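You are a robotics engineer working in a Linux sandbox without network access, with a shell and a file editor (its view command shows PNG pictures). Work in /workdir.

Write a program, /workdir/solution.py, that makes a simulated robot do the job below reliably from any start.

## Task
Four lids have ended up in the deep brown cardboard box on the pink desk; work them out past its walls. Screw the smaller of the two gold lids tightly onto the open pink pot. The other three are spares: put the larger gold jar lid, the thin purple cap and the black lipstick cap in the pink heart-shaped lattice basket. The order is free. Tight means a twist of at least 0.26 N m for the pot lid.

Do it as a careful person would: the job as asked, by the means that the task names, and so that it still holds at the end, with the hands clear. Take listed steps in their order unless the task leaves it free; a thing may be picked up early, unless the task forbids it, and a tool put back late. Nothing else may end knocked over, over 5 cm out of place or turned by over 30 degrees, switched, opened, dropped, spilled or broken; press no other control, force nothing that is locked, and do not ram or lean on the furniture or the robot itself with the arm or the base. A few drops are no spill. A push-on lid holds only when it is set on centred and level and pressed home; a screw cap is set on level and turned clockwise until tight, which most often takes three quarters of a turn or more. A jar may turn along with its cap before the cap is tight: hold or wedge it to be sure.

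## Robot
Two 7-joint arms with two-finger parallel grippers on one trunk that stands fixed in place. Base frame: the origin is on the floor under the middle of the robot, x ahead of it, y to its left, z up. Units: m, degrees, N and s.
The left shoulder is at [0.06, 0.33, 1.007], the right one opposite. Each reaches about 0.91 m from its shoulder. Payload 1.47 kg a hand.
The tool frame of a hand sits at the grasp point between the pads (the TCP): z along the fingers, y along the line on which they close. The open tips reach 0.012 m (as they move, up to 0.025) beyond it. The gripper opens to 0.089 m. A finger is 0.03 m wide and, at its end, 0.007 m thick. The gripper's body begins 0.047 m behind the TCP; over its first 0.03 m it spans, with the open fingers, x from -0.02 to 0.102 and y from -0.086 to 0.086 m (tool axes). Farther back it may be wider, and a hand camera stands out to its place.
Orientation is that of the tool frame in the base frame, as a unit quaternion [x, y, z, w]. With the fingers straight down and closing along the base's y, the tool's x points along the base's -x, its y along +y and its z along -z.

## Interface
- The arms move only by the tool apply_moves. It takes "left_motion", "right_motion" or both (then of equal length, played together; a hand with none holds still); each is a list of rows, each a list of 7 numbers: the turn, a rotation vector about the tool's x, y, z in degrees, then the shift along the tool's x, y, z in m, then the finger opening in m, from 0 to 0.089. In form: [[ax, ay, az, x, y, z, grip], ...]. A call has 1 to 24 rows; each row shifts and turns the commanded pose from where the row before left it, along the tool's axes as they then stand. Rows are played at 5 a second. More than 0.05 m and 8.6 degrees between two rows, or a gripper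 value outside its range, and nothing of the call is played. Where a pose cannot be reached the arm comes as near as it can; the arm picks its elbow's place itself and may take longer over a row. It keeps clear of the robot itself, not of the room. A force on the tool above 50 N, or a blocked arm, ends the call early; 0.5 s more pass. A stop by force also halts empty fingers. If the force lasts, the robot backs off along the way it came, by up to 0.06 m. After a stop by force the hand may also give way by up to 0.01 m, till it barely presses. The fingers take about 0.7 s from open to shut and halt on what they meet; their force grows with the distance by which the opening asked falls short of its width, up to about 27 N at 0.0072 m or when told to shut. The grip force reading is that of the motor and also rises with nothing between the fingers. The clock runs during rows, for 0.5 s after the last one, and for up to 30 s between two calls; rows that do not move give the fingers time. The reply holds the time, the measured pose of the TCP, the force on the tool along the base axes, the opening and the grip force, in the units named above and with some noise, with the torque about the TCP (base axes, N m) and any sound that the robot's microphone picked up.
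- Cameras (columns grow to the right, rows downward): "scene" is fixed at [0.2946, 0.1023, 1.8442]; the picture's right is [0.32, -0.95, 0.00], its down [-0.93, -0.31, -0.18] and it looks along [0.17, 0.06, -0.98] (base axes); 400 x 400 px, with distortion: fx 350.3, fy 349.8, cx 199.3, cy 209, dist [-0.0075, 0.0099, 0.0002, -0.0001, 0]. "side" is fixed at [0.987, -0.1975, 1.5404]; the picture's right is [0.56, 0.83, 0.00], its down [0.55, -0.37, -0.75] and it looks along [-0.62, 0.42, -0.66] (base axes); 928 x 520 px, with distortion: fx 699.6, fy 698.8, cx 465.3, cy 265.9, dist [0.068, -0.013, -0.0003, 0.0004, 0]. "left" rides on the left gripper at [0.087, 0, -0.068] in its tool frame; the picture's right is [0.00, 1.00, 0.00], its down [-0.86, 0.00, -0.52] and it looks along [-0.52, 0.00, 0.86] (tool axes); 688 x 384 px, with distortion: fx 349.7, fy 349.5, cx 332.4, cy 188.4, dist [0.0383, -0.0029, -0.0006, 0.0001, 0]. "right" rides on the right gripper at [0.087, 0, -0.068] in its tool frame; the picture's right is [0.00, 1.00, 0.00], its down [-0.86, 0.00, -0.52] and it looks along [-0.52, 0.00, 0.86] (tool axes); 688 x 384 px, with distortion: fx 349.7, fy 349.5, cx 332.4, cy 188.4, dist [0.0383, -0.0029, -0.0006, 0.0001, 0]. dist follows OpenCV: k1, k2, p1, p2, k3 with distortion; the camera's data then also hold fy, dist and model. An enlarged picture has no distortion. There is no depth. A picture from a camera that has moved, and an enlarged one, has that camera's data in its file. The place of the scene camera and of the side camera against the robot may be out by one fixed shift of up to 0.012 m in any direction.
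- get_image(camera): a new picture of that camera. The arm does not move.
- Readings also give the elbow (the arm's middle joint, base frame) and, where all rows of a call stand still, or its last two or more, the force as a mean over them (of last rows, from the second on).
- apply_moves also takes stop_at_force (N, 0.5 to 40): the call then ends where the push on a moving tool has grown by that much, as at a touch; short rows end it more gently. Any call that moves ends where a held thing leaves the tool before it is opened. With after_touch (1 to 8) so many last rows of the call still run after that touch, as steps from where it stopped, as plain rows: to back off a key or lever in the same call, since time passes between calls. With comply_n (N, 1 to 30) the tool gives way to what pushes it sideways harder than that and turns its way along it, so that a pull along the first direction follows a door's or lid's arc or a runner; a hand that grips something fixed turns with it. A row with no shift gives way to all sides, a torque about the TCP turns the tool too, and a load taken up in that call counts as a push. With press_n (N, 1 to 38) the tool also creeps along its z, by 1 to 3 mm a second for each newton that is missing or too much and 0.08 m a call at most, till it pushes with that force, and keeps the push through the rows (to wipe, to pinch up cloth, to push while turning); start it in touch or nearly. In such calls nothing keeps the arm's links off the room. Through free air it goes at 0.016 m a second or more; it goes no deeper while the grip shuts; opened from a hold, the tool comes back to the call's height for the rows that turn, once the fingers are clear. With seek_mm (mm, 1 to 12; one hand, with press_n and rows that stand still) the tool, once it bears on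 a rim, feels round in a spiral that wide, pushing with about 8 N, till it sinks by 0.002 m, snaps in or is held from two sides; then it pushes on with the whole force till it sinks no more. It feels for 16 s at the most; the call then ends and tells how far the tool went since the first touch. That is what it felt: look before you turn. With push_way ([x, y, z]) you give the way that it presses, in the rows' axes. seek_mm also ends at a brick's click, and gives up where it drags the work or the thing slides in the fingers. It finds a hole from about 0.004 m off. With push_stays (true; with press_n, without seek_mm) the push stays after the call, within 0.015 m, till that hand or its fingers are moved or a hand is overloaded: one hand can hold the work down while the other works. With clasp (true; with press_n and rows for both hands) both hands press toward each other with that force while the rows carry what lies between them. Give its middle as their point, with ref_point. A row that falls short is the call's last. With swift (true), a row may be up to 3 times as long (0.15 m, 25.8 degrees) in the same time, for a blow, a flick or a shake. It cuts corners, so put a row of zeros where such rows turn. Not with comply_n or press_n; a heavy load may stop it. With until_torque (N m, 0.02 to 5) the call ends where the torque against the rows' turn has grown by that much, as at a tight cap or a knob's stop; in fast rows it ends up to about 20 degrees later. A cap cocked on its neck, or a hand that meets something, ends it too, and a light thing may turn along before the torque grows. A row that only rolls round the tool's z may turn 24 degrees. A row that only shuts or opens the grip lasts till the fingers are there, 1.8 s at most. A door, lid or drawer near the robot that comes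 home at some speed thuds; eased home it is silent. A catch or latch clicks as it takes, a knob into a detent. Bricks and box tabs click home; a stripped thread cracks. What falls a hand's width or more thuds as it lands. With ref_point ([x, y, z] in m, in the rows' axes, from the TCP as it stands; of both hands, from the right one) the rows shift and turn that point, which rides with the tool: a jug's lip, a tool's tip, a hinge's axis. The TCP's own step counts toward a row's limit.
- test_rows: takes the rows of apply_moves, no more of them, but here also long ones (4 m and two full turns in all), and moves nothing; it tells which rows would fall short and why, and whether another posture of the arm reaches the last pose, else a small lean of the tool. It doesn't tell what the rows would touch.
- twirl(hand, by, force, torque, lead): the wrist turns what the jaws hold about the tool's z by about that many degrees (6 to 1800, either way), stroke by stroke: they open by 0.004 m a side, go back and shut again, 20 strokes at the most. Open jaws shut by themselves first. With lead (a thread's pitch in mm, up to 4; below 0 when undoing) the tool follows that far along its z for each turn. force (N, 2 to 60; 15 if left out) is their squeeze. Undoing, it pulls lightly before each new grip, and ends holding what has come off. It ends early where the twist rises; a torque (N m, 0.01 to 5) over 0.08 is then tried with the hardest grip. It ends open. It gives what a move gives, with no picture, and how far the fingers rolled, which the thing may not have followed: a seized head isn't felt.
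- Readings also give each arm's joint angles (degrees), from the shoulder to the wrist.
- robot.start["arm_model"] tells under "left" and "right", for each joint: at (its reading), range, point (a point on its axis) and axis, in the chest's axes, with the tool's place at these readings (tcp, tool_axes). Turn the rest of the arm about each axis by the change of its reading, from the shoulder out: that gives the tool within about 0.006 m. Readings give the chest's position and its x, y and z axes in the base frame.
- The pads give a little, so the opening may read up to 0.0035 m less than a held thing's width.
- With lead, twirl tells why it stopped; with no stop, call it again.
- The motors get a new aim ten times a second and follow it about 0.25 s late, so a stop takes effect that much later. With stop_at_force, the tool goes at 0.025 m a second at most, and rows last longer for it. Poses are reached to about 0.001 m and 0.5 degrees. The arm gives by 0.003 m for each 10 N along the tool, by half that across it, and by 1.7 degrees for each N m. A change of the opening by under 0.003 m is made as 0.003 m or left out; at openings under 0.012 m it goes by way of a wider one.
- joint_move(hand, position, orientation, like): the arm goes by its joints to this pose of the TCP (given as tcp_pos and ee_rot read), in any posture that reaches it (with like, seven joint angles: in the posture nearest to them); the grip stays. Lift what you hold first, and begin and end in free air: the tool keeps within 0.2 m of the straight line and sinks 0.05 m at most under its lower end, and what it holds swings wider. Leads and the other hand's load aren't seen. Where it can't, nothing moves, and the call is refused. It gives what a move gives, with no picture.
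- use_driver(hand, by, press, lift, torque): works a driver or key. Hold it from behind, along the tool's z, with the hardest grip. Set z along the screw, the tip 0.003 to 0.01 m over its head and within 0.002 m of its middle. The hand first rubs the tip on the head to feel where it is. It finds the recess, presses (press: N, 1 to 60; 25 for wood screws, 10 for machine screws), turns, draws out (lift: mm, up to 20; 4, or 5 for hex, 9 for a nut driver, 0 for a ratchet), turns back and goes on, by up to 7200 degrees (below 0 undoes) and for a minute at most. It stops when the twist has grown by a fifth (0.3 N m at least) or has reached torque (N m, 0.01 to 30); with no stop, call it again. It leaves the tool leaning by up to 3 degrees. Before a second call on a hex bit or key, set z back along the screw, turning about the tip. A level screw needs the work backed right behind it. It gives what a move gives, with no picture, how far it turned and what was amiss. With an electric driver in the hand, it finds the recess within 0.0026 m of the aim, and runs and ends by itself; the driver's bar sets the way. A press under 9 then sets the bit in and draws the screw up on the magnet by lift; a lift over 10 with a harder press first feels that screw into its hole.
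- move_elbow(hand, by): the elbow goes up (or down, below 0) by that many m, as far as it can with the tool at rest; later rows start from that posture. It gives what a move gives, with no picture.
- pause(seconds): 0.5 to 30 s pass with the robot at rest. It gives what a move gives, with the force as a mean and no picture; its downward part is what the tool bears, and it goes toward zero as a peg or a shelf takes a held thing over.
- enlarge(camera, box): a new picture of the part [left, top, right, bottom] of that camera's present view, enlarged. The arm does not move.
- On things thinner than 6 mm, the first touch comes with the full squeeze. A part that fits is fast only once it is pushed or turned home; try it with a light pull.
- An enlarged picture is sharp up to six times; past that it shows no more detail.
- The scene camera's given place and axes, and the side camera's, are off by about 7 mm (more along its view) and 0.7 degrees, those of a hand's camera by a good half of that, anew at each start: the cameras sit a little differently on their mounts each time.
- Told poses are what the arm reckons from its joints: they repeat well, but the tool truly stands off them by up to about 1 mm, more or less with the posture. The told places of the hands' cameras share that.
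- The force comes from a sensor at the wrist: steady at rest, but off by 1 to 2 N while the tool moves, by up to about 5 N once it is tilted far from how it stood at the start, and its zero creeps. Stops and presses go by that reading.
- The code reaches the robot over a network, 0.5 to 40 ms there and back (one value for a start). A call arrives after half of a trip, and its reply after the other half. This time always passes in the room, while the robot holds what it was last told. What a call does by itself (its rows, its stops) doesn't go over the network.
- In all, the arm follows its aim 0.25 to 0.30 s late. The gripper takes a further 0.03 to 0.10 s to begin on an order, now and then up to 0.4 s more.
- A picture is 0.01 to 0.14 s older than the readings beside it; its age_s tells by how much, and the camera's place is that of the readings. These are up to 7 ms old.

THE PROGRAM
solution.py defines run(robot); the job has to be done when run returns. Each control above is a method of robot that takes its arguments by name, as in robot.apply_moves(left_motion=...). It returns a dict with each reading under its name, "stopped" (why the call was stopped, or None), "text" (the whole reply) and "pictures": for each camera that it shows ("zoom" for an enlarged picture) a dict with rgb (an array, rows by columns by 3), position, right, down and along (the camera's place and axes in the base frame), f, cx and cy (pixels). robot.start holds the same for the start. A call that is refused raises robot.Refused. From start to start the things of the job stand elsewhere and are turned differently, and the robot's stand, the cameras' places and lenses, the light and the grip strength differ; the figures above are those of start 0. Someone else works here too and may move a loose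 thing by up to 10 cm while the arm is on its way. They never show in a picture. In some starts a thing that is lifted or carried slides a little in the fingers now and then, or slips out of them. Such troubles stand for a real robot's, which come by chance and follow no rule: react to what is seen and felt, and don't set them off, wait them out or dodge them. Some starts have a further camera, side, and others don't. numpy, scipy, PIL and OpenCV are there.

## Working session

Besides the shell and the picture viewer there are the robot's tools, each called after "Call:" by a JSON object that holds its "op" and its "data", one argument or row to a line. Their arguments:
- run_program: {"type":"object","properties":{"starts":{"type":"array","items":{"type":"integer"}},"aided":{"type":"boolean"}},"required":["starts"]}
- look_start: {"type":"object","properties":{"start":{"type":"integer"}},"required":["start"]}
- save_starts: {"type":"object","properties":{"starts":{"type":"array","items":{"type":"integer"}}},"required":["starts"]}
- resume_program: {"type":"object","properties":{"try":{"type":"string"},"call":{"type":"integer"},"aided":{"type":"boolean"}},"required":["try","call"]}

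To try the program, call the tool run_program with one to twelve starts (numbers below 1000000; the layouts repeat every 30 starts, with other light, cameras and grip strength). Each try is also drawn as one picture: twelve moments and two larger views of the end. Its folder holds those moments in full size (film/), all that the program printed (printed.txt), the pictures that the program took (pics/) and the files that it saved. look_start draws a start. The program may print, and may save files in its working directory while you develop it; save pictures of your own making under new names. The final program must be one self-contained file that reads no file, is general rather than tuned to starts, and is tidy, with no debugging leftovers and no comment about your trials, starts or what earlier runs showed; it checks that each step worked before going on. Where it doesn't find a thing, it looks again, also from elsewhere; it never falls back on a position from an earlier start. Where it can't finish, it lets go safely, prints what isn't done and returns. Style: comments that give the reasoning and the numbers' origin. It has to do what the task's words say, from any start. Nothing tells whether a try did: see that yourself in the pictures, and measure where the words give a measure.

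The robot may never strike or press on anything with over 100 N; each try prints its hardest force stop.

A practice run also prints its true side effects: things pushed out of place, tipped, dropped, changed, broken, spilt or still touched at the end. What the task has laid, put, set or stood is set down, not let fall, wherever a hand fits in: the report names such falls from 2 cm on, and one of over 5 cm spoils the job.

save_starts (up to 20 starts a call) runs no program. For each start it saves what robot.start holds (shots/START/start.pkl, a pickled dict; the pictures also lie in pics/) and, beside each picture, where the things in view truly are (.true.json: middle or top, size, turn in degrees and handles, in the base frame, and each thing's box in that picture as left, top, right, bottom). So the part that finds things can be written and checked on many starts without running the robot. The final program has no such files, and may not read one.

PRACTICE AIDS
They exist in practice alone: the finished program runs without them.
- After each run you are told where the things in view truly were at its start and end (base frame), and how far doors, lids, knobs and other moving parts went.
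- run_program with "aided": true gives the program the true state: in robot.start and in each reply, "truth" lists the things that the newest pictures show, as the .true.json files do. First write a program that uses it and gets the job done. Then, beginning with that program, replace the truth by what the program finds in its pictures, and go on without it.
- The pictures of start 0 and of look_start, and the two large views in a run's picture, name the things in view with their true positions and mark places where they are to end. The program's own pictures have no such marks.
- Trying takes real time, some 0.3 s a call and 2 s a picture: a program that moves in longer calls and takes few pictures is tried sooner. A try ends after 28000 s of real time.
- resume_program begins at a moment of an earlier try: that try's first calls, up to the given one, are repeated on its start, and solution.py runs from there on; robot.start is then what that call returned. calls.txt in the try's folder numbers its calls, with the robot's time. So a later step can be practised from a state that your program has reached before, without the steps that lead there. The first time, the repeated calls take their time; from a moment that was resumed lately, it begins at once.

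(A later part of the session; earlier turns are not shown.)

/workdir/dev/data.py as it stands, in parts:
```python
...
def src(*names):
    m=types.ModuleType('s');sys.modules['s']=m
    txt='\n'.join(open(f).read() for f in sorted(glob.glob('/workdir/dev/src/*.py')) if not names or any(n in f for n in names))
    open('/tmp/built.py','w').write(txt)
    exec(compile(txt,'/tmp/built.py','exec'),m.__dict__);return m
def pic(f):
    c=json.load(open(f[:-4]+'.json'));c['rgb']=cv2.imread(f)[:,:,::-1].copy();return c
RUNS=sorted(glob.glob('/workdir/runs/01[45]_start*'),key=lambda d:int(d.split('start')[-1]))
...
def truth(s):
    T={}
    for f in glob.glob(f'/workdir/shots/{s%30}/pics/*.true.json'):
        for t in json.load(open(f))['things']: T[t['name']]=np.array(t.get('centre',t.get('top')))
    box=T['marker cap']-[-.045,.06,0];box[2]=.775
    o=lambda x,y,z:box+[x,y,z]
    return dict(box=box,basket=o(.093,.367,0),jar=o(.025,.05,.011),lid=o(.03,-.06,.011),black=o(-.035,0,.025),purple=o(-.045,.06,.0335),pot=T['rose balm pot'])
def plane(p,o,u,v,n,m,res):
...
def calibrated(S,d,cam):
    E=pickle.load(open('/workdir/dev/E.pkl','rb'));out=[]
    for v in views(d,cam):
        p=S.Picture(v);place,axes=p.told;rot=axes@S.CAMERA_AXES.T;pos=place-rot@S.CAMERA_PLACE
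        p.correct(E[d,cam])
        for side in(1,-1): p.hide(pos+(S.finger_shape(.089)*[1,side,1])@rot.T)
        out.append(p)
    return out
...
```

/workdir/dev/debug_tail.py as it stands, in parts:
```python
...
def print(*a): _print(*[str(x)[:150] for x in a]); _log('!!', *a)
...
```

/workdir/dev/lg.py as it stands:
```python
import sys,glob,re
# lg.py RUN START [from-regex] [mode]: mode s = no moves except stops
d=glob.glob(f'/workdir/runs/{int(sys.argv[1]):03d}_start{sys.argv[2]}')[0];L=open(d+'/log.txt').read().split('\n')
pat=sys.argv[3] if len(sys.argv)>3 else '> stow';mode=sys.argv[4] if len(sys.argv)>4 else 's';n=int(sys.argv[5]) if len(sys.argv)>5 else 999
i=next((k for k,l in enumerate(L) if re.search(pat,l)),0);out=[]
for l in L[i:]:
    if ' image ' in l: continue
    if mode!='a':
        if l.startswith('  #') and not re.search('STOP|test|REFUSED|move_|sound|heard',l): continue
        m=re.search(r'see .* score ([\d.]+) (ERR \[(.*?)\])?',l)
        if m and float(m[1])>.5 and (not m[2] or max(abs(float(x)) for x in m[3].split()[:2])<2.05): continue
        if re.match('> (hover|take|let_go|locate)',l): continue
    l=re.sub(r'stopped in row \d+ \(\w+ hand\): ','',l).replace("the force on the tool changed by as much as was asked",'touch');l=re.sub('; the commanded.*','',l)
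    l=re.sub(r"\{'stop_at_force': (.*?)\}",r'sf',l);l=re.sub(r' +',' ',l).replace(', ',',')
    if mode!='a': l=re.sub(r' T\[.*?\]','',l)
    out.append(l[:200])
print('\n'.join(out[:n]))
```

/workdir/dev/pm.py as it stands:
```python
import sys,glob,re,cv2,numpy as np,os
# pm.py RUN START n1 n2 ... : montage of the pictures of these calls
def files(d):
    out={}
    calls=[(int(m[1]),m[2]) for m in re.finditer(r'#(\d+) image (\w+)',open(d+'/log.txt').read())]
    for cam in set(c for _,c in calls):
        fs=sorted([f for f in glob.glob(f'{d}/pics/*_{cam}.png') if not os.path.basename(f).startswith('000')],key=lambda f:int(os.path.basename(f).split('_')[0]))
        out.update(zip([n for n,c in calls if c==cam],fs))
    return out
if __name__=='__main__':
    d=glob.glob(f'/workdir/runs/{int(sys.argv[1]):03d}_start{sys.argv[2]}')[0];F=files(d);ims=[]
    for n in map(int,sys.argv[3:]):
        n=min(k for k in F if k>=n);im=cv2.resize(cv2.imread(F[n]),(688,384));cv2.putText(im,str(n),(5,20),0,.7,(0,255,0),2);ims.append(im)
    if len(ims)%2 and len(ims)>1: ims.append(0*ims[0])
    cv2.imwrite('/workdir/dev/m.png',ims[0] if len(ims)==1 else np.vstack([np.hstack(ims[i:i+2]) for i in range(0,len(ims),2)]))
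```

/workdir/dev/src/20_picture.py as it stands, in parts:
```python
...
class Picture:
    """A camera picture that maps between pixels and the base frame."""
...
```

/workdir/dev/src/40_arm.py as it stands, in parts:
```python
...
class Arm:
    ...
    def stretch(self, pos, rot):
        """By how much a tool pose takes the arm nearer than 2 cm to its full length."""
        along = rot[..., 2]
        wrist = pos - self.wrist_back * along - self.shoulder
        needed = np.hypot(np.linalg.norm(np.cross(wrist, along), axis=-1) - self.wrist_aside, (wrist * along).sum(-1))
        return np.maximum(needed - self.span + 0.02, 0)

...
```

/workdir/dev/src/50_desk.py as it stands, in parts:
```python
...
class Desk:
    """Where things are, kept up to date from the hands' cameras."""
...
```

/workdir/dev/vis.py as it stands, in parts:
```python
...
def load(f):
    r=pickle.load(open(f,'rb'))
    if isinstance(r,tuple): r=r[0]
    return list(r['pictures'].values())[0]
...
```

View /workdir/runs/020_start19/film.png

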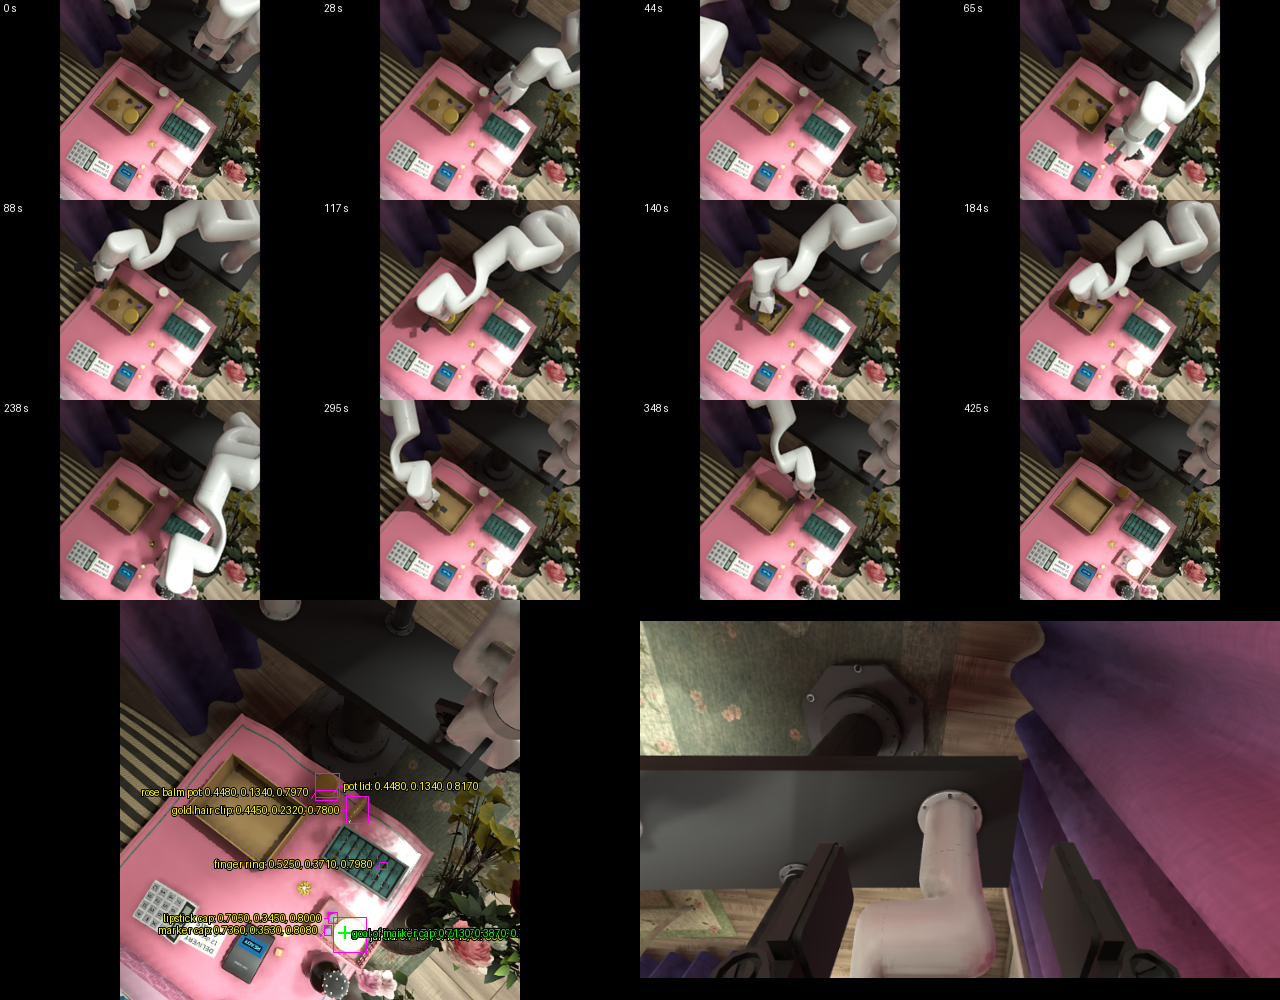

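```bash
cd /workdir; python3 dev/lg.py 20 19 '> twist' a 22; python3 dev/lg.py 20 22 '> twist' a 18
```

```text
> twist left 
 #237 t387.0 apply l n3 p[0.4616,0.1539,0.8521] a[227. -28. 1.] F[-0.1,-0.3,-0.3] T[0.02,-0.02,-0.03] w0.0676 g0.1 J7 44.9 e[0.18 0.32 1.28] 
 #238 t388.2 apply l n3 p[0.4615,0.1541,0.8521] a[227. -28. 2.] F[-0.1,-0.7,-0.1] T[0.09,-0.02,-0.05] w0.0676 g0.0 J7 44.3 e[0.18 0.32 1.28] 
 #239 t389.5 apply l n3 p[0.4616,0.1541,0.8522] a[227. -28. 2.] F[-0.2,-0.6,0.2] T[0.09,-0.02,-0.05] w0.0608 g28.0 J7 44.3 e[0.18 0.32 1.28] 
 #240 t392.5 apply l n10 {'until_torque': 0.15} p[0.4611,0.1542,0.852] a[191. -21. 19.] F[-0.1,0.6,0.0] T[0.04,0.07,-0.02] w0.0608 g27.4 J7 5.3 e[0.18 0.32 1.28] H[ 1.1 -0.1 1. ]/28/28 
 #241 t393.8 apply l n3 p[0.4612,0.1541,0.8522] a[190. -21. 19.] F[-0.1,-0.3,0.2] T[0.06,-0.03,-0.03] w0.0676 g0.1 J7 5.3 e[0.18 0.32 1.28] 
 #242 t396.0 apply l n8 p[0.4612,0.1542,0.8521] a[227. -28. 2.] F[0.1,-0.5,0.1] T[0.07,0.0,-0.05] w0.0676 g0.1 J7 44.3 e[0.18 0.32 1.28] 
 #243 t397.6 apply l n3 p[0.4616,0.154,0.852] a[227. -28. 2.] F[0.6,-0.5,0.5] T[0.04,0.0,-0.05] w0.0608 g27.8 J7 44.3 e[0.18 0.32 1.28] 
 #244 t399.4 apply l n10 {'until_torque': 0.15} p[0.4613,0.1542,0.8518] a[209. -26. 11.] F[0.5,0.0,0.5] T[0.05,0.0,-0.18] w0.0608 g28.1 J7 24.7 e[0.18 0.32 1.28] H[0.9 0.2 0.8]/28/28 STOP the torque g
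 #245 t400.5 apply l n3 p[0.4616,0.1543,0.8516] a[207. -26. 12.] F[0.5,-0.7,0.5] T[0.13,0.04,0.17] w0.0608 g28.1 J7 22.2 e[0.18 0.32 1.28] H[0.5 0.2 0.8]/28/28 
 #246 t401.7 apply l n3 p[0.4617,0.1542,0.8515] a[205. -25. 13.] F[0.1,-0.9,0.1] T[0.2,0.09,0.15] w0.0608 g27.9 J7 19.5 e[0.18 0.32 1.28] H[0.4 0. 0.7]/28/28 
 #247 t402.9 apply l n3 p[0.4616,0.1542,0.8516] a[202. -24. 14.] F[-0.3,-0.2,0.0] T[0.15,0.13,0.21] w0.0608 g27.7 J7 16.7 e[0.18 0.32 1.28] H[0.5 0. 0.7]/28/28 
 #248 t404.0 apply l n3 p[0.4616,0.1543,0.8515] a[199. -24. 16.] F[-0.2,-0.1,-0.1] T[0.12,0.19,0.28] w0.0608 g28.1 J7 13.9 e[0.18 0.32 1.28] H[ 0.8 -0.2 1.6]/28/28 
 #249 t405.2 apply l n3 p[0.4617,0.1542,0.8516] a[197. -23. 17.] F[0.3,-0.8,0.0] T[0.18,0.22,0.29] w0.0608 g28.5 J7 11.1 e[0.18 0.32 1.28] H[ 0.8 -0.3 1.7]/28/28 
 #250 t406.5 apply r n3 p[0.4424,0.13,0.815] a[230. 62. 0.] F[-0.5,-1.7,0.1] T[0.13,-0.02,0.08] w0.0732 g0.1 J7 22.4 e[ 0.15 -0.11 1.18] 
 #251 t408.5 apply r n7 p[0.3736,0.0484,0.872] a[230. 62. 0.] F[-0.4,-1.5,0.1] T[0.11,-0.01,0.07] w0.0732 g0.1 J7 14.3 e[ 0.12 -0.18 1.26] 
> put_back left
 #252 t410.2 apply l n6 p[0.4463,0.1337,0.8522] a[193. -0. 1.] F[0.3,-0.2,0.2] T[0.03,0.04,-0.04] w0.0608 g27.7 J7 40.4 e[0.12 0.3 1.3 ] H[ 0.7 -0.3 1.6]/1/1 
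 #253 t411.4 apply l n3 sf p[0.4455,0.1328,0.8452] a[193. 0. -0.] F[0.2,0.1,-0.1] T[-0.01,0.03,-0.03] w0.0608 g27.3 J7 41.8 e[0.13 0.3 1.3 ] H[1.4 0.2 0.6]/0/0 
 #254 t413.6 apply l n13 sf p[0.4469,0.1333,0.8343] a[193. 0. -0.] F[0.7,0.0,0.6] T[-0.03,0.08,-0.02] w0.0608 g27.5 J7 42.3 e[0.14 0.3 1.29] H[ 1.1 -0.4 0.7]/0/0 STOP touch
> let_go left
 #255 t415.0 apply l n3 p[0.4468,0.1333,0.8343] a[193. 0. -0.] F[0.7,0.2,0.3] T[-0.02,0.09,-0.02] w0.0676 g0.1 J7 42.5 e[0.14 0.3 1.29] 
> twist left 
 #260 t439.0 apply l n3 p[0.4115,-0.2111,0.8514] a[250. -27. 5.] F[-0.2,0.1,-0.3] T[-0.03,-0.03,0.01] w0.068 g0.1 J7 75.9 e[0.07 0.08 1.17] 
 #261 t440.2 apply l n3 p[0.4115,-0.2121,0.8523] a[250. -28. 5.] F[0.4,0.2,-0.1] T[-0.03,0.04,-0.03] w0.068 g0.1 J7 75.1 e[0.07 0.08 1.18] 
 #262 t441.6 apply l n3 p[0.4113,-0.212,0.8524] a[250. -28. 5.] F[-0.2,0.8,0.0] T[-0.05,0.06,-0.04] w0.0608 g27.8 J7 75.1 e[0.07 0.08 1.18] 
 #263 t444.9 apply l n10 {'until_torque': 0.15} p[0.4105,-0.2118,0.8519] a[212. -19. 21.] F[-2.0,0.9,-0.4] T[-0.01,0.1,-0.02] w0.0608 g27.7 J7 35.8 e[0.08 0.09 1.18] H[ 1.4 -0.3 0.1]/28/28 
 #264 t446.3 apply l n3 p[0.4115,-0.2124,0.8522] a[212. -19. 21.] F[0.4,-0.3,0.0] T[0.04,0.04,-0.04] w0.068 g0.1 J7 35.3 e[0.08 0.09 1.18] 
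 #265 t448.5 apply l n8 p[0.4118,-0.2112,0.8516] a[250. -27. 5.] F[-0.1,-0.4,-0.4] T[0.03,-0.02,0.0] w0.068 g0.1 J7 75.6 e[0.07 0.08 1.17] 
 #266 t449.9 apply l n3 p[0.4117,-0.2111,0.8517] a[250. -27. 5.] F[-0.5,0.3,0.1] T[0.02,0.01,-0.01] w0.0608 g27.6 J7 75.7 e[0.07 0.08 1.17] 
 #267 t451.4 apply l n10 {'until_torque': 0.15} p[0.4119,-0.2111,0.8521] a[238. -26. 11.] F[-0.2,1.2,-0.6] T[-0.08,-0.07,-0.17] w0.0608 g27.7 J7 62.3 e[0.07 0.09 1.18] H[-0.1 -0.5 0.7]/28/28 STOP the 
 #268 t452.5 apply l n3 p[0.4122,-0.211,0.8519] a[235. -25. 12.] F[0.8,0.1,-0.3] T[0.02,0.11,0.2] w0.0608 g27.4 J7 59.8 e[0.07 0.09 1.18] H[0.2 0.2 0.5]/28/28 
 #269 t453.7 apply l n3 p[0.4123,-0.2111,0.8518] a[233. -25. 13.] F[0.5,-0.1,-0.3] T[0.02,0.06,0.27] w0.0608 g27.6 J7 56.9 e[0.07 0.09 1.18] H[0.2 0.1 0.4]/28/28 
 #270 t454.9 apply l n3 p[0.4122,-0.2111,0.8518] a[230. -24. 14.] F[0.3,0.2,-0.3] T[-0.02,0.16,0.28] w0.0608 g27.7 J7 54.3 e[0.07 0.09 1.18] H[0.2 0.1 0.4]/28/28 
 #271 t456.1 apply l n3 p[0.4123,-0.2112,0.8518] a[227. -23. 15.] F[0.1,0.0,-0.4] T[-0.02,0.15,0.3] w0.0608 g27.7 J7 51.4 e[0.07 0.09 1.18] H[ 0.2 -0. 0.3]/28/28 
 #272 t457.2 apply l n3 p[0.4125,-0.2111,0.8518] a[224. -22. 17.] F[-0.5,-0.4,0.0] T[0.02,0.15,0.4] w0.0608 g27.6 J7 48.4 e[0.08 0.09 1.18] H[-0. -0.1 0.4]/28/28 
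 #273 t458.6 apply r n3 p[0.4068,-0.2422,0.8152] a[259. 62. -0.] F[0.2,0.5,-0.5] T[0.05,0.01,0.04] w0.0728 g0.0 J7 -117.9 e[ 0.06 -0.58 1.17] 
 #274 t460.4 apply r n6 p[0.3851,-0.3466,0.8717] a[259. 62. 0.] F[0.4,0.6,-0.4] T[0.04,0.03,0.06] w0.0728 g0.2 J7 -116.8 e[-0.02 -0.54 1.2 ] 
> put_back left
 #275 t462.9 apply l n6 p[0.4097,-0.2374,0.8531] a[221. 0. -0.] F[0.2,0.1,-0.2] T[-0.02,0.03,0.0] w0.0608 g27.7 J7 76.3 e[0.1 0.06 1.11] H[ 0.3 -0. 0.8]/0/0 
```

```bash
cd /workdir; python3 dev/lg.py 20 9 '> close_pot' s 40; python3 dev/lg.py 20 22 '> stow lipstick' s 45
```

```text
> close_pot 
> pick right pot lid 
 plan_grasp [ 0.5496 -0.0405 0.8024] [130. 0. 0.] room -0.0015 None
> slide right pot lid 
 plan_shift [-0.0222 0.0188 0. ]
 plan_slide [ 0.5605 -0.033 0.8171] [180. 0. 0.] room 0.0120 [-0.0309 0.0261 0. ]
 #154 t249.0 apply r n12 sf p[0.5601,-0.0338,0.8171] a[180. -0. 0.] F[0.0,-0.2,0.5] w0.0 g21.7 J7 1.6 e[ 0.16 -0.1 1.17] STOP touch
 level +0.0000 -> 0.7748
 plan_grasp [ 0.5262 -0.0182 0.8025] [311. 0. 0.] room 0.0120 None
 plan_grasp [ 0.5262 -0.0182 0.8025] [311. 0. 0.] room 0.0120 None
 #167 t273.7 apply r n12 sf p[0.5269,-0.0178,0.7963] a[311. 0. -0.] F[0.1,0.2,0.3] w0.074 g0.1 J7 -120.6 e[ 0.16 -0.13 1.21] STOP touch
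 level +0.0001 -> 0.7750
> seat_lid right
 plan_stroke [ 0.3767 -0.0362 0.8335] [208. 0. 0.] room 0.0099 60
 #175 t285.9 apply r n12 sf p[0.3768,-0.0359,0.8421] a[208. 0. 0.] F[-0.3,0.2,0.3] w0.0608 g27.3 J7 -10.3 e[ 0.03 -0.19 1.27] H[ 1.2 0.6 -0.5]/1/0 STOP touch
 #179 t291.1 apply r n8 sf p[0.3756,-0.0363,0.8358] a[208. 0. -0.] F[-0.1,-0.1,0.6] w0.0608 g27.7 J7 -10.7 e[ 0.04 -0.19 1.27] H[ 1.6 0.4 -0.8]/1/0 STOP touch
> run_down right
 plan_stroke [ 0.3755 -0.0363 0.8335] [208. 0. 0.] room 0.0109 60
> grip_lid right 
> tighten 
 plan_tightening [ 0.3764 -0.0357 0.8335] [260. 0. 0.] room -0.0013 [(array([ 0.3746,-0.0088,0.8516]),array([262.,-28.,5.])),(array([ 0.3756,-0.0395,0.8153]),array([272.,62.,0.]))]
> grip_lid left 
 #197 t322.9 apply l n8 sf p[0.3787,-0.0361,0.8421] a[260. 0. 0.] F[-0.2,0.6,0.4] w0.074 g0.1 J7 137.5 e[0.16 0.27 1.28] STOP touch
!! screw the lid onto the pot: the fingers did not get down beside the pot lid
> make_safe 
> close_pot 
> tighten 
 plan_tightening [ 0.3769 -0.0374 0.8335] [265. 0. 0.] room -0.0013 [(array([ 0.3762,-0.01 ,0.8516]),array([266.,-28.,3.])),(array([ 0.377 ,-0.0406,0.8153]),array([272.,62.,-0.]))]
> grip_lid left 
 #212 t347.2 apply l n9 sf p[0.3785,-0.0361,0.8412] a[265. 0. 0.] F[0.2,0.1,0.6] w0.074 g0.0 J7 144.0 e[0.17 0.27 1.28] STOP touch
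!! screw the lid onto the pot: the fingers did not get down beside the pot lid
> make_safe 
> close_pot 
> tighten 
 plan_tightening [ 0.3769 -0.0374 0.8335] [263. 0. 0.] room -0.0014 [(array([ 0.376 ,-0.01 ,0.8516]),array([264.,-28.,4.])),(array([ 0.3771,-0.0406,0.8153]),array([272.,62.,0.]))]
> grip_lid left 
 #227 t371.3 apply l n9 sf p[0.3785,-0.0366,0.8418] a[263. 0. -0.] F[0.4,0.1,0.6] w0.074 g0.1 J7 142.3 e[0.17 0.27 1.28] STOP touch
!! screw the lid onto the pot: the fingers did not get down beside the pot lid
> make_safe 
!! NOT DONE: screw the lid onto the pot
mode full
 #1 t3.3 move_ r n0 {'by': 0.15} p[0.4337,-0.3299,1.1198] a[0. 0. 0.] F[-0.1,0.3,-0.1] w0.0888 g0.1 J7 -171.7 e[ 0.02 -0.38 1.3 ] 
 mount (array([-0.001 ,-0.0022,-0.0018,0.0026,0.0043,0.0032]),410)
 #25 t35.0 move_ l n0 {'by': 0.15} p[0.444,0.1345,1.0119] a[153. 31. 0.] F[0.0,0.2,-0.7] w0.0888 g0.0 J7 11.8 e[-0. 0.41 1.29] 
 mount (array([ 0.0021,0.002 ,0.0016,-0.0061,0.007 ,0.0016]),214)
 level 0.7761 [ 0.5702 -0.0803 0.8211]
> stow jar lid
 see basket [0.6636 0.2876 0.7761 0.125 0. ] score 0.41 ERR [ 0.6 0.6 -59.9] tilt 0 yaw -90.0
> pick left jar lid 
 plan_grasp [ 0.5985 -0.0283 0.8039] [211. 30. 0.] room 0.0031 None
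> slide left jar lid 
 plan_shift [ 0.011 -0.0148 0. ]
 plan_slide [ 0.5915 -0.0285 0.8184] [181. 0. 0.] room 0.0120 [ 0.0152 -0.0206 0. ]
 #66 t87.3 apply l n11 sf p[0.5932,-0.0284,0.8172] a[181. -0. 0.] F[0.0,-0.2,0.4] w0.0 g22.7 J7 26.5 e[0.24 0.17 1.18] STOP touch
 level -0.0012 -> 0.7749
 plan_grasp [ 0.6101 -0.0458 0.8029] [202. 31. 0.] room 0.0090 None
 plan_grasp [ 0.6101 -0.0458 0.8029] [202. 31. 0.] room 0.0090 None
 #79 t110.8 apply l n12 sf p[0.6109,-0.0455,0.797] a[202. 31. 0.] F[-0.1,0.0,0.2] w0.0888 g0.1 J7 79.4 e[0.19 0.12 1.18] STOP touch
 level -0.0005 -> 0.7744
 plan_stowing [0.6529 0.2982 0.8307] [ 0. -0. 12.] room 0.0033 None
 see basket [0.6641 0.2864 0.7744 0.125 0. ] score 0.37 ERR [ 1.1 -0.6 -61.6] tilt 0 yaw -90.0
 #88 t132.2 apply l n16 sf p[0.6544,0.2974,0.8293] a[360. -0. 12.] F[-0.3,0.3,1.4] w0.0816 g27.4 J7 170.8 e[0.25 0.19 1.19] H[ 0.3 0. -0.4]/34/34 STOP touch
 see jar lid [0.6612 0.3046 0.8166 0. 0. ] score 0.44 ERR [-3.8 1.6 30.6] tilt 0 yaw 65.0
 see basket [ 0.6635 0.2865 0.7744 180. 0. ] score 0.43 ERR [ 0.5 -0.5 -61.6] tilt 0 yaw -90.0
> stow lipstick cap
> pick left lipstick cap 
 plan_grasp [ 0.5358 -0.0804 0.8304] [163. 0. 0.] room 0.0120 None
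 plan_grasp [ 0.5358 -0.0804 0.8304] [163. 0. 0.] room 0.0120 None
 plan_stowing [0.678 0.2464 0.8528] [ 1. -4. -0.] room 0.0034 None
 see basket [ 0.7534 0.2796 0.7744 -4.125 0. ] score 0.28 ERR [ 90.4 -7.4 -61.6] tilt 0 yaw -90.0
 see basket [0.6632 0.2876 0.7744 0.125 0. ] score 0.49 ERR [ 0.2 0.6 -61.6] tilt 0 yaw -90.0
 see jar lid [0.6607 0.3005 0.8166 0. 0. ] score 0.57 ERR [-4.3 -2.5 30.6] tilt 0 yaw 65.0
 plan_stowing [0.6798 0.2497 0.8541] [ 6. -0. -2.] room 0.0033 None
 see basket [0.6635 0.2875 0.7744 0.25 0. ] score 0.40 ERR [ 0.5 0.5 -61.6] tilt 0 yaw -90.0
 see lipstick cap [ 0.6837 0.2432 0.8073 96.7471 0. ] score 0.00 ERR [ 1.7 -4.8 7.3] tilt 0 yaw 113.0
 see lipstick cap [ 0.8006 0.1348 0.7854 98.25 90. ] score 0.70 ERR [ 118.6 -113.2 -14.6] tilt 0 yaw 113.0
 see lipstick cap [ 0.7952 0.1425 0.7854 97.875 90. ] score 0.76 ERR [ 113.2 -105.5 -14.6] tilt 0 yaw 113.0
!! put the lipstick cap in the basket: the lipstick cap is not in the basket
> make_safe 
> stow lipstick cap
 see lipstick cap [ 0.7949 0.1432 0.7854 98.875 90. ] score 0.75 ERR [ 112.9 -104.8 -14.6] tilt 0 yaw 113.0
> pick left lipstick cap 
 plan_grasp [0.7943 0.1472 0.807 ] [99. 35. 0.] room 0.0120 None
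 plan_grasp [0.7943 0.1472 0.807 ] [99. 35. 0.] room 0.0120 None
 see lipstick cap [ 0.7962 0.1421 0.7854 99.125 90. ] score 0.74 ERR [ 114.2 -105.9 -14.6] tilt 0 yaw 113.0
```

```bash
cd /workdir; grep -n "image" runs/020_start5/log.txt | tail -22 | tr '\n' ' '; python3 dev/pm.py 20 5 83 88 93 97 100 104
```

```text
80:  #72 image left 90:  #75 image left 104:  #85 image left 109:  #89 image left 112:  #92 image left 115:  #95 image left 118:  #98 image left 121:  #101 image left 124:  #104 image left 128:  #109 image right 131:  #112 image right 134:  #115 image right 137:  #118 image right 141:  #123 image left 144:  #126 image left 147:  #129 image left 150:  #132 image left 154:  #137 image right 157:  #140 image right 160:  #143 image right 163:  #146 image right 180:  #158 image left 
```

View /workdir/dev/m.png

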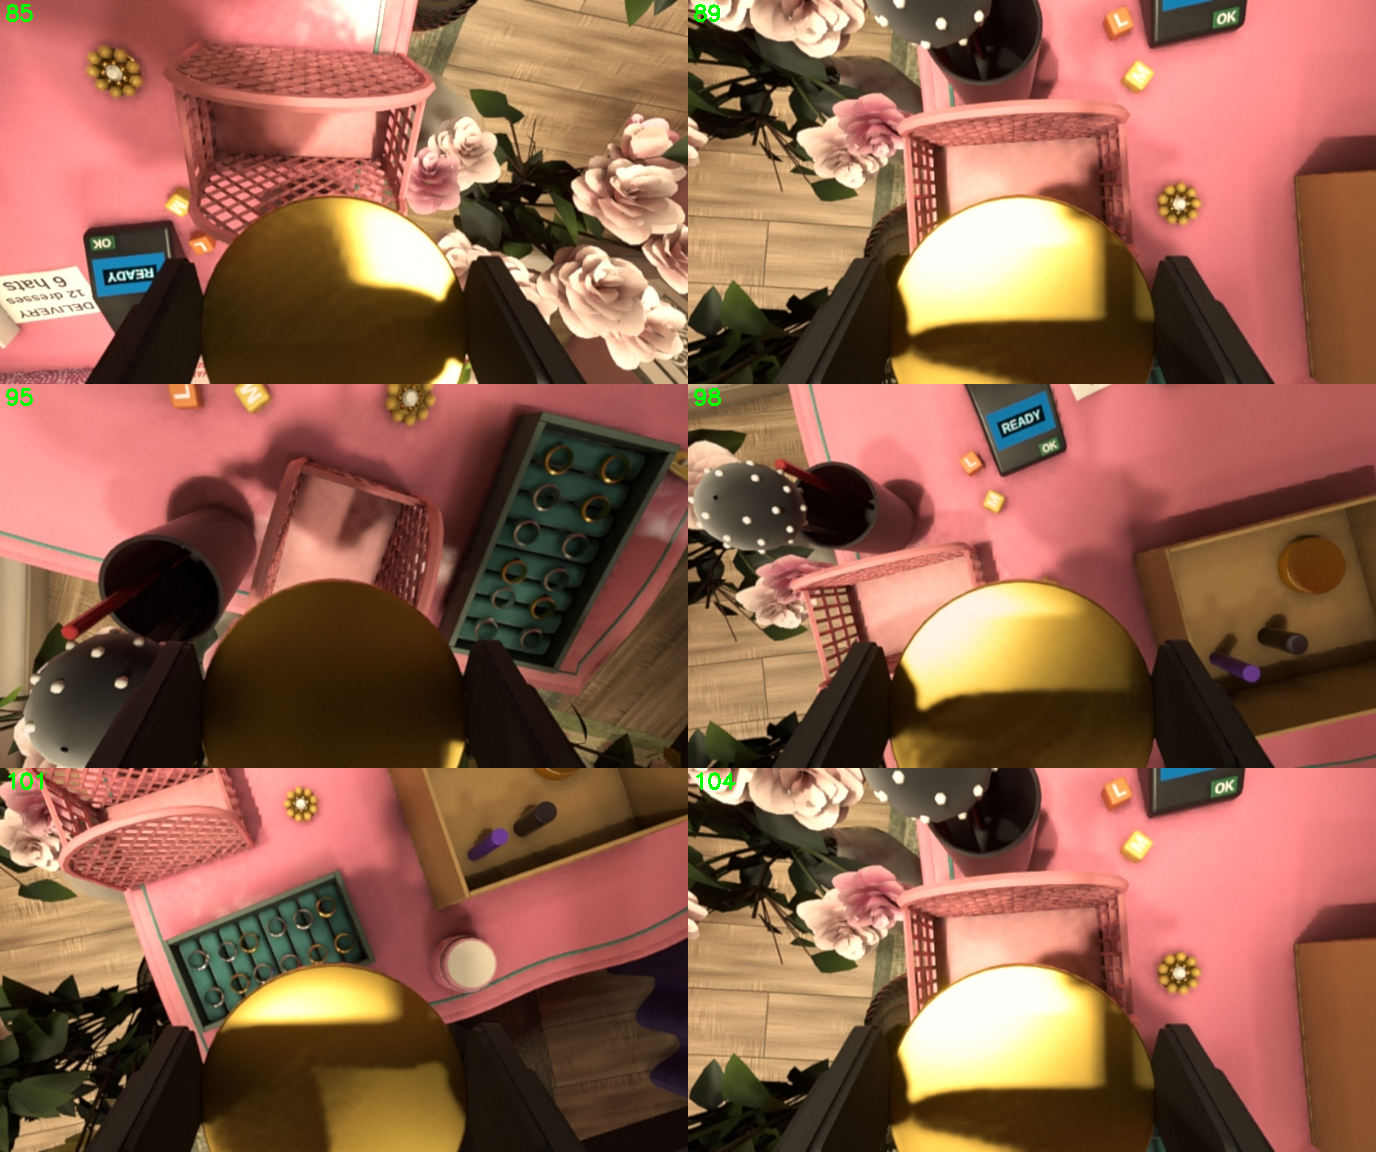

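```bash
cd /workdir; ls shots/10/pics runs | tr '\n' ' '; python3 - <<'E'
import sys;sys.path.insert(0,'dev')
from data import *
S=src()
print(truth(10))
d=[r for r in RUNS if r.endswith('start10')][0]
ps=calibrated(S,d,'right')+calibrated(S,d,'left');print(len(ps))
p=S.Picture(pic('shots/10/pics/000_scene.png'))
im=plane(p,[.68,-.08,.775],[0,-1,0],[-1,0,0],900,600,.001)
cv2.imwrite('dev/m.png',im)
E
```

```text
runs: 003_start0 004_start0 005_start0 006_start0 007_start0 008_start0 009_start0 010_start0 011_start0 012_start0 013_start0 014_start1 014_start10 015_start0 015_start14 015_start2 015_start22 015_start29 015_start3 015_start4 015_start5 015_start6 015_start7 016_start0 017_start0 018_start1 018_start14 018_start22 018_start3 018_start5 018_start9 019_start1 019_start22 019_start5 019_start9 020_start19 020_start22 020_start5 020_start9  shots/10/pics: 000_left.json 000_left.png 000_left.true.json 000_right.json 000_right.png 000_right.true.json 000_scene.json 000_scene.png 000_scene.true.json 000_side.json 000_side.png 000_side.true.json {'box': array([ 0.72 , -0.18 ,  0.775]), 'basket': array([0.813, 0.187, 0.775]), 'jar': array([ 0.745, -0.13 ,  0.786]), 'lid': array([ 0.75 , -0.24 ,  0.786]), 'black': array([ 0.685, -0.18 ,  0.8  ]), 'purple': array([ 0.675 , -0.12  ,  0.8085]), 'pot': array([ 0.552, -0.189,  0.797])}
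15
```

View /workdir/dev/m.png

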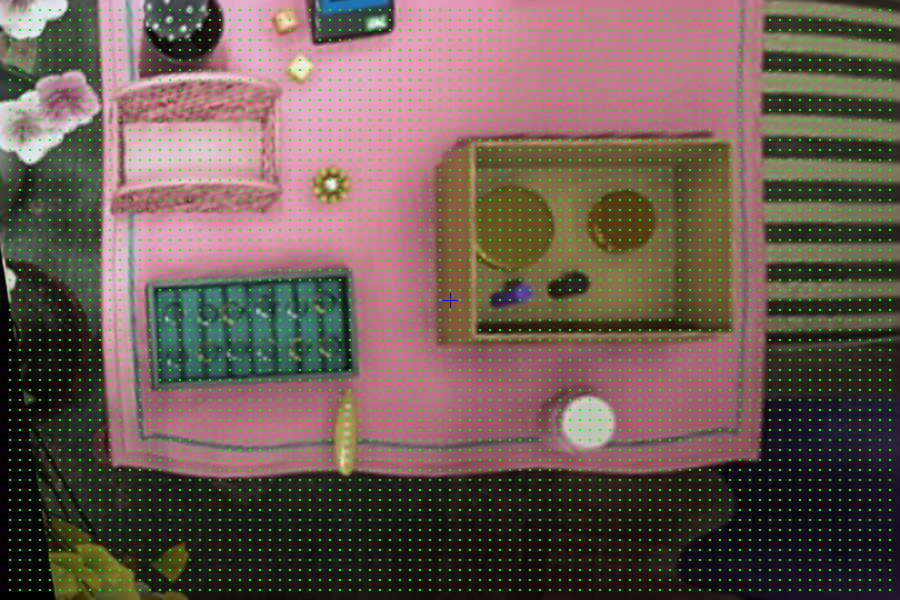

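```bash
cd /workdir; cat > /tmp/reach.py <<'E'
import sys;sys.path.insert(0,'dev')
from data import *
S=src();np.set_printoptions(precision=3,suppress=True,linewidth=200)
class R: pass
for s in (3,0,6,2,14,1,5,10):
    r=R();r.start=pickle.load(open(f'shots/{s}/start.pkl','rb'));d=S.Desk(r);T=truth(s);L,Rr=d.arms
    st=lambda a,p:round(float(a.stretch(p,S.FINGERS_DOWN)+0),3)
    print(s,T['box'][:2],'left',{k:st(L,T[k]+[0,0,.02]) for k in('jar','black','purple','lid','pot')},'hover',st(L,T['jar']+[0,0,.13]),'basket',st(L,T['basket']+[0,0,.06]),'right',{k:st(Rr,T[k]+[0,0,.02]) for k in('jar','purple','lid','pot')})
print(L.span,L.wrist_back,L.wrist_aside)
for s in range(30):
    r=R();r.start=pickle.load(open(f'shots/{s}/start.pkl','rb'));d=S.Desk(r);T=truth(s);L,Rr=d.arms
    print(s,(T['pot']-T['box'])[:2],[round(float(a.stretch(T['pot']+[0,0,.12],S.FINGERS_DOWN)),3) for a in d.arms],end=' | ')
E
python3 /tmp/reach.py
```

```text
3 [0.52 0.02] left {'jar': 0.0, 'black': 0.0, 'purple': 0.0, 'lid': 0.0, 'pot': 0.0} hover 0.0 basket 0.0 right {'jar': 0.0, 'purple': 0.0, 'lid': 0.0, 'pot': 0.0}
0 [0.57 0.02] left {'jar': 0.0, 'black': 0.0, 'purple': 0.0, 'lid': 0.0, 'pot': 0.0} hover 0.0 basket 0.0 right {'jar': 0.0, 'purple': 0.0, 'lid': 0.0, 'pot': 0.0}
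6 [ 0.57 -0.08] left {'jar': 0.0, 'black': 0.0, 'purple': 0.0, 'lid': 0.013, 'pot': 0.0} hover 0.0 basket 0.0 right {'jar': 0.0, 'purple': 0.0, 'lid': 0.0, 'pot': 0.0}
2 [ 0.57 -0.03] left {'jar': 0.0, 'black': 0.0, 'purple': 0.0, 'lid': 0.0, 'pot': 0.0} hover 0.0 basket 0.0 right {'jar': 0.0, 'purple': 0.0, 'lid': 0.0, 'pot': 0.0}
14 [0.62 0.02] left {'jar': 0.0, 'black': 0.0, 'purple': 0.0, 'lid': 0.0, 'pot': 0.0} hover 0.0 basket 0.0 right {'jar': 0.005, 'purple': 0.0, 'lid': 0.0, 'pot': 0.0}
1 [ 0.62 -0.03] left {'jar': 0.0, 'black': 0.0, 'purple': 0.0, 'lid': 0.021, 'pot': 0.0} hover 0.0 basket 0.0 right {'jar': 0.0, 'purple': 0.0, 'lid': 0.0, 'pot': 0.0}
5 [ 0.62 -0.08] left {'jar': 0.0, 'black': 0.0, 'purple': 0.0, 'lid': 0.051, 'pot': 0.0} hover 0.001 basket 0.0 right {'jar': 0.0, 'purple': 0.0, 'lid': 0.0, 'pot': 0.0}
10 [ 0.72 -0.18] left {'jar': 0.122, 'black': 0.104, 'purple': 0.061, 'lid': 0.191, 'pot': 0.013} hover 0.136 basket 0.066 right {'jar': 0.01, 'purple': 0.0, 'lid': 0.0, 'pot': 0.0}
0.648846122721761 0.24674423999999998 0.07599396920616398
0 [-0.173 -0.106] [0.0, 0.0] | 1 [-0.179 -0.002] [0.0, 0.0] | 2 [-0.163 -0.091] [0.0, 0.0] | 3 [-0.153  0.01 ] [0.0, 0.0] | 4 [-0.157  0.005] [0.0, 0.0] | 5 [-0.154  0.118] [0.0, 0.0] | 6 [-0.157 -0.023] [0.0, 0.0] | 7 [-0.16   0.132] [0.0, 0.0] | 8 [-0.175  0.006] [0.0, 0.0] | 9 [-0.144 -0.056] [0.0, 0.0] | 10 [-0.168 -0.009] [0.029, 0.0] | 11 [-0.17   0.018] [0.0, 0.0] | 12 [-0.144 -0.057] [0.0, 0.0] | 13 [-0.15   0.135] [0.0, 0.0] | 14 [-0.147  0.009] [0.0, 0.0] | 15 [-0.166  0.143] [0.0, 0.0] | 16 [-0.157 -0.068] [0.0, 0.0] | 17 [-0.156  0.109] [0.0, 0.0] | 18 [-0.17   0.041] [0.0, 0.0] | 19 [-0.177  0.113] [0.0, 0.0] | 20 [-0.146 -0.007] [0.0, 0.0] | 21 [-0.179 -0.111] [0.0, 0.0] | 22 [-0.163 -0.159] [0.0, 0.0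] | 23 [-0.158  0.126] [0.0, 0.0] | 24 [-0.147  0.014] [0.0, 0.0] | 25 [-0.144 -0.015] [0.0, 0.0] | 26 [-0.177 -0.058] [0.0, 0.0] | 27 [-0.147 -0.057] [0.0, 0.0] | 28 [-0.166 -0.04 ] [0.0, 0.0] | 29 [-0.166  0.13 ] [0.0, 0.0] | 
```

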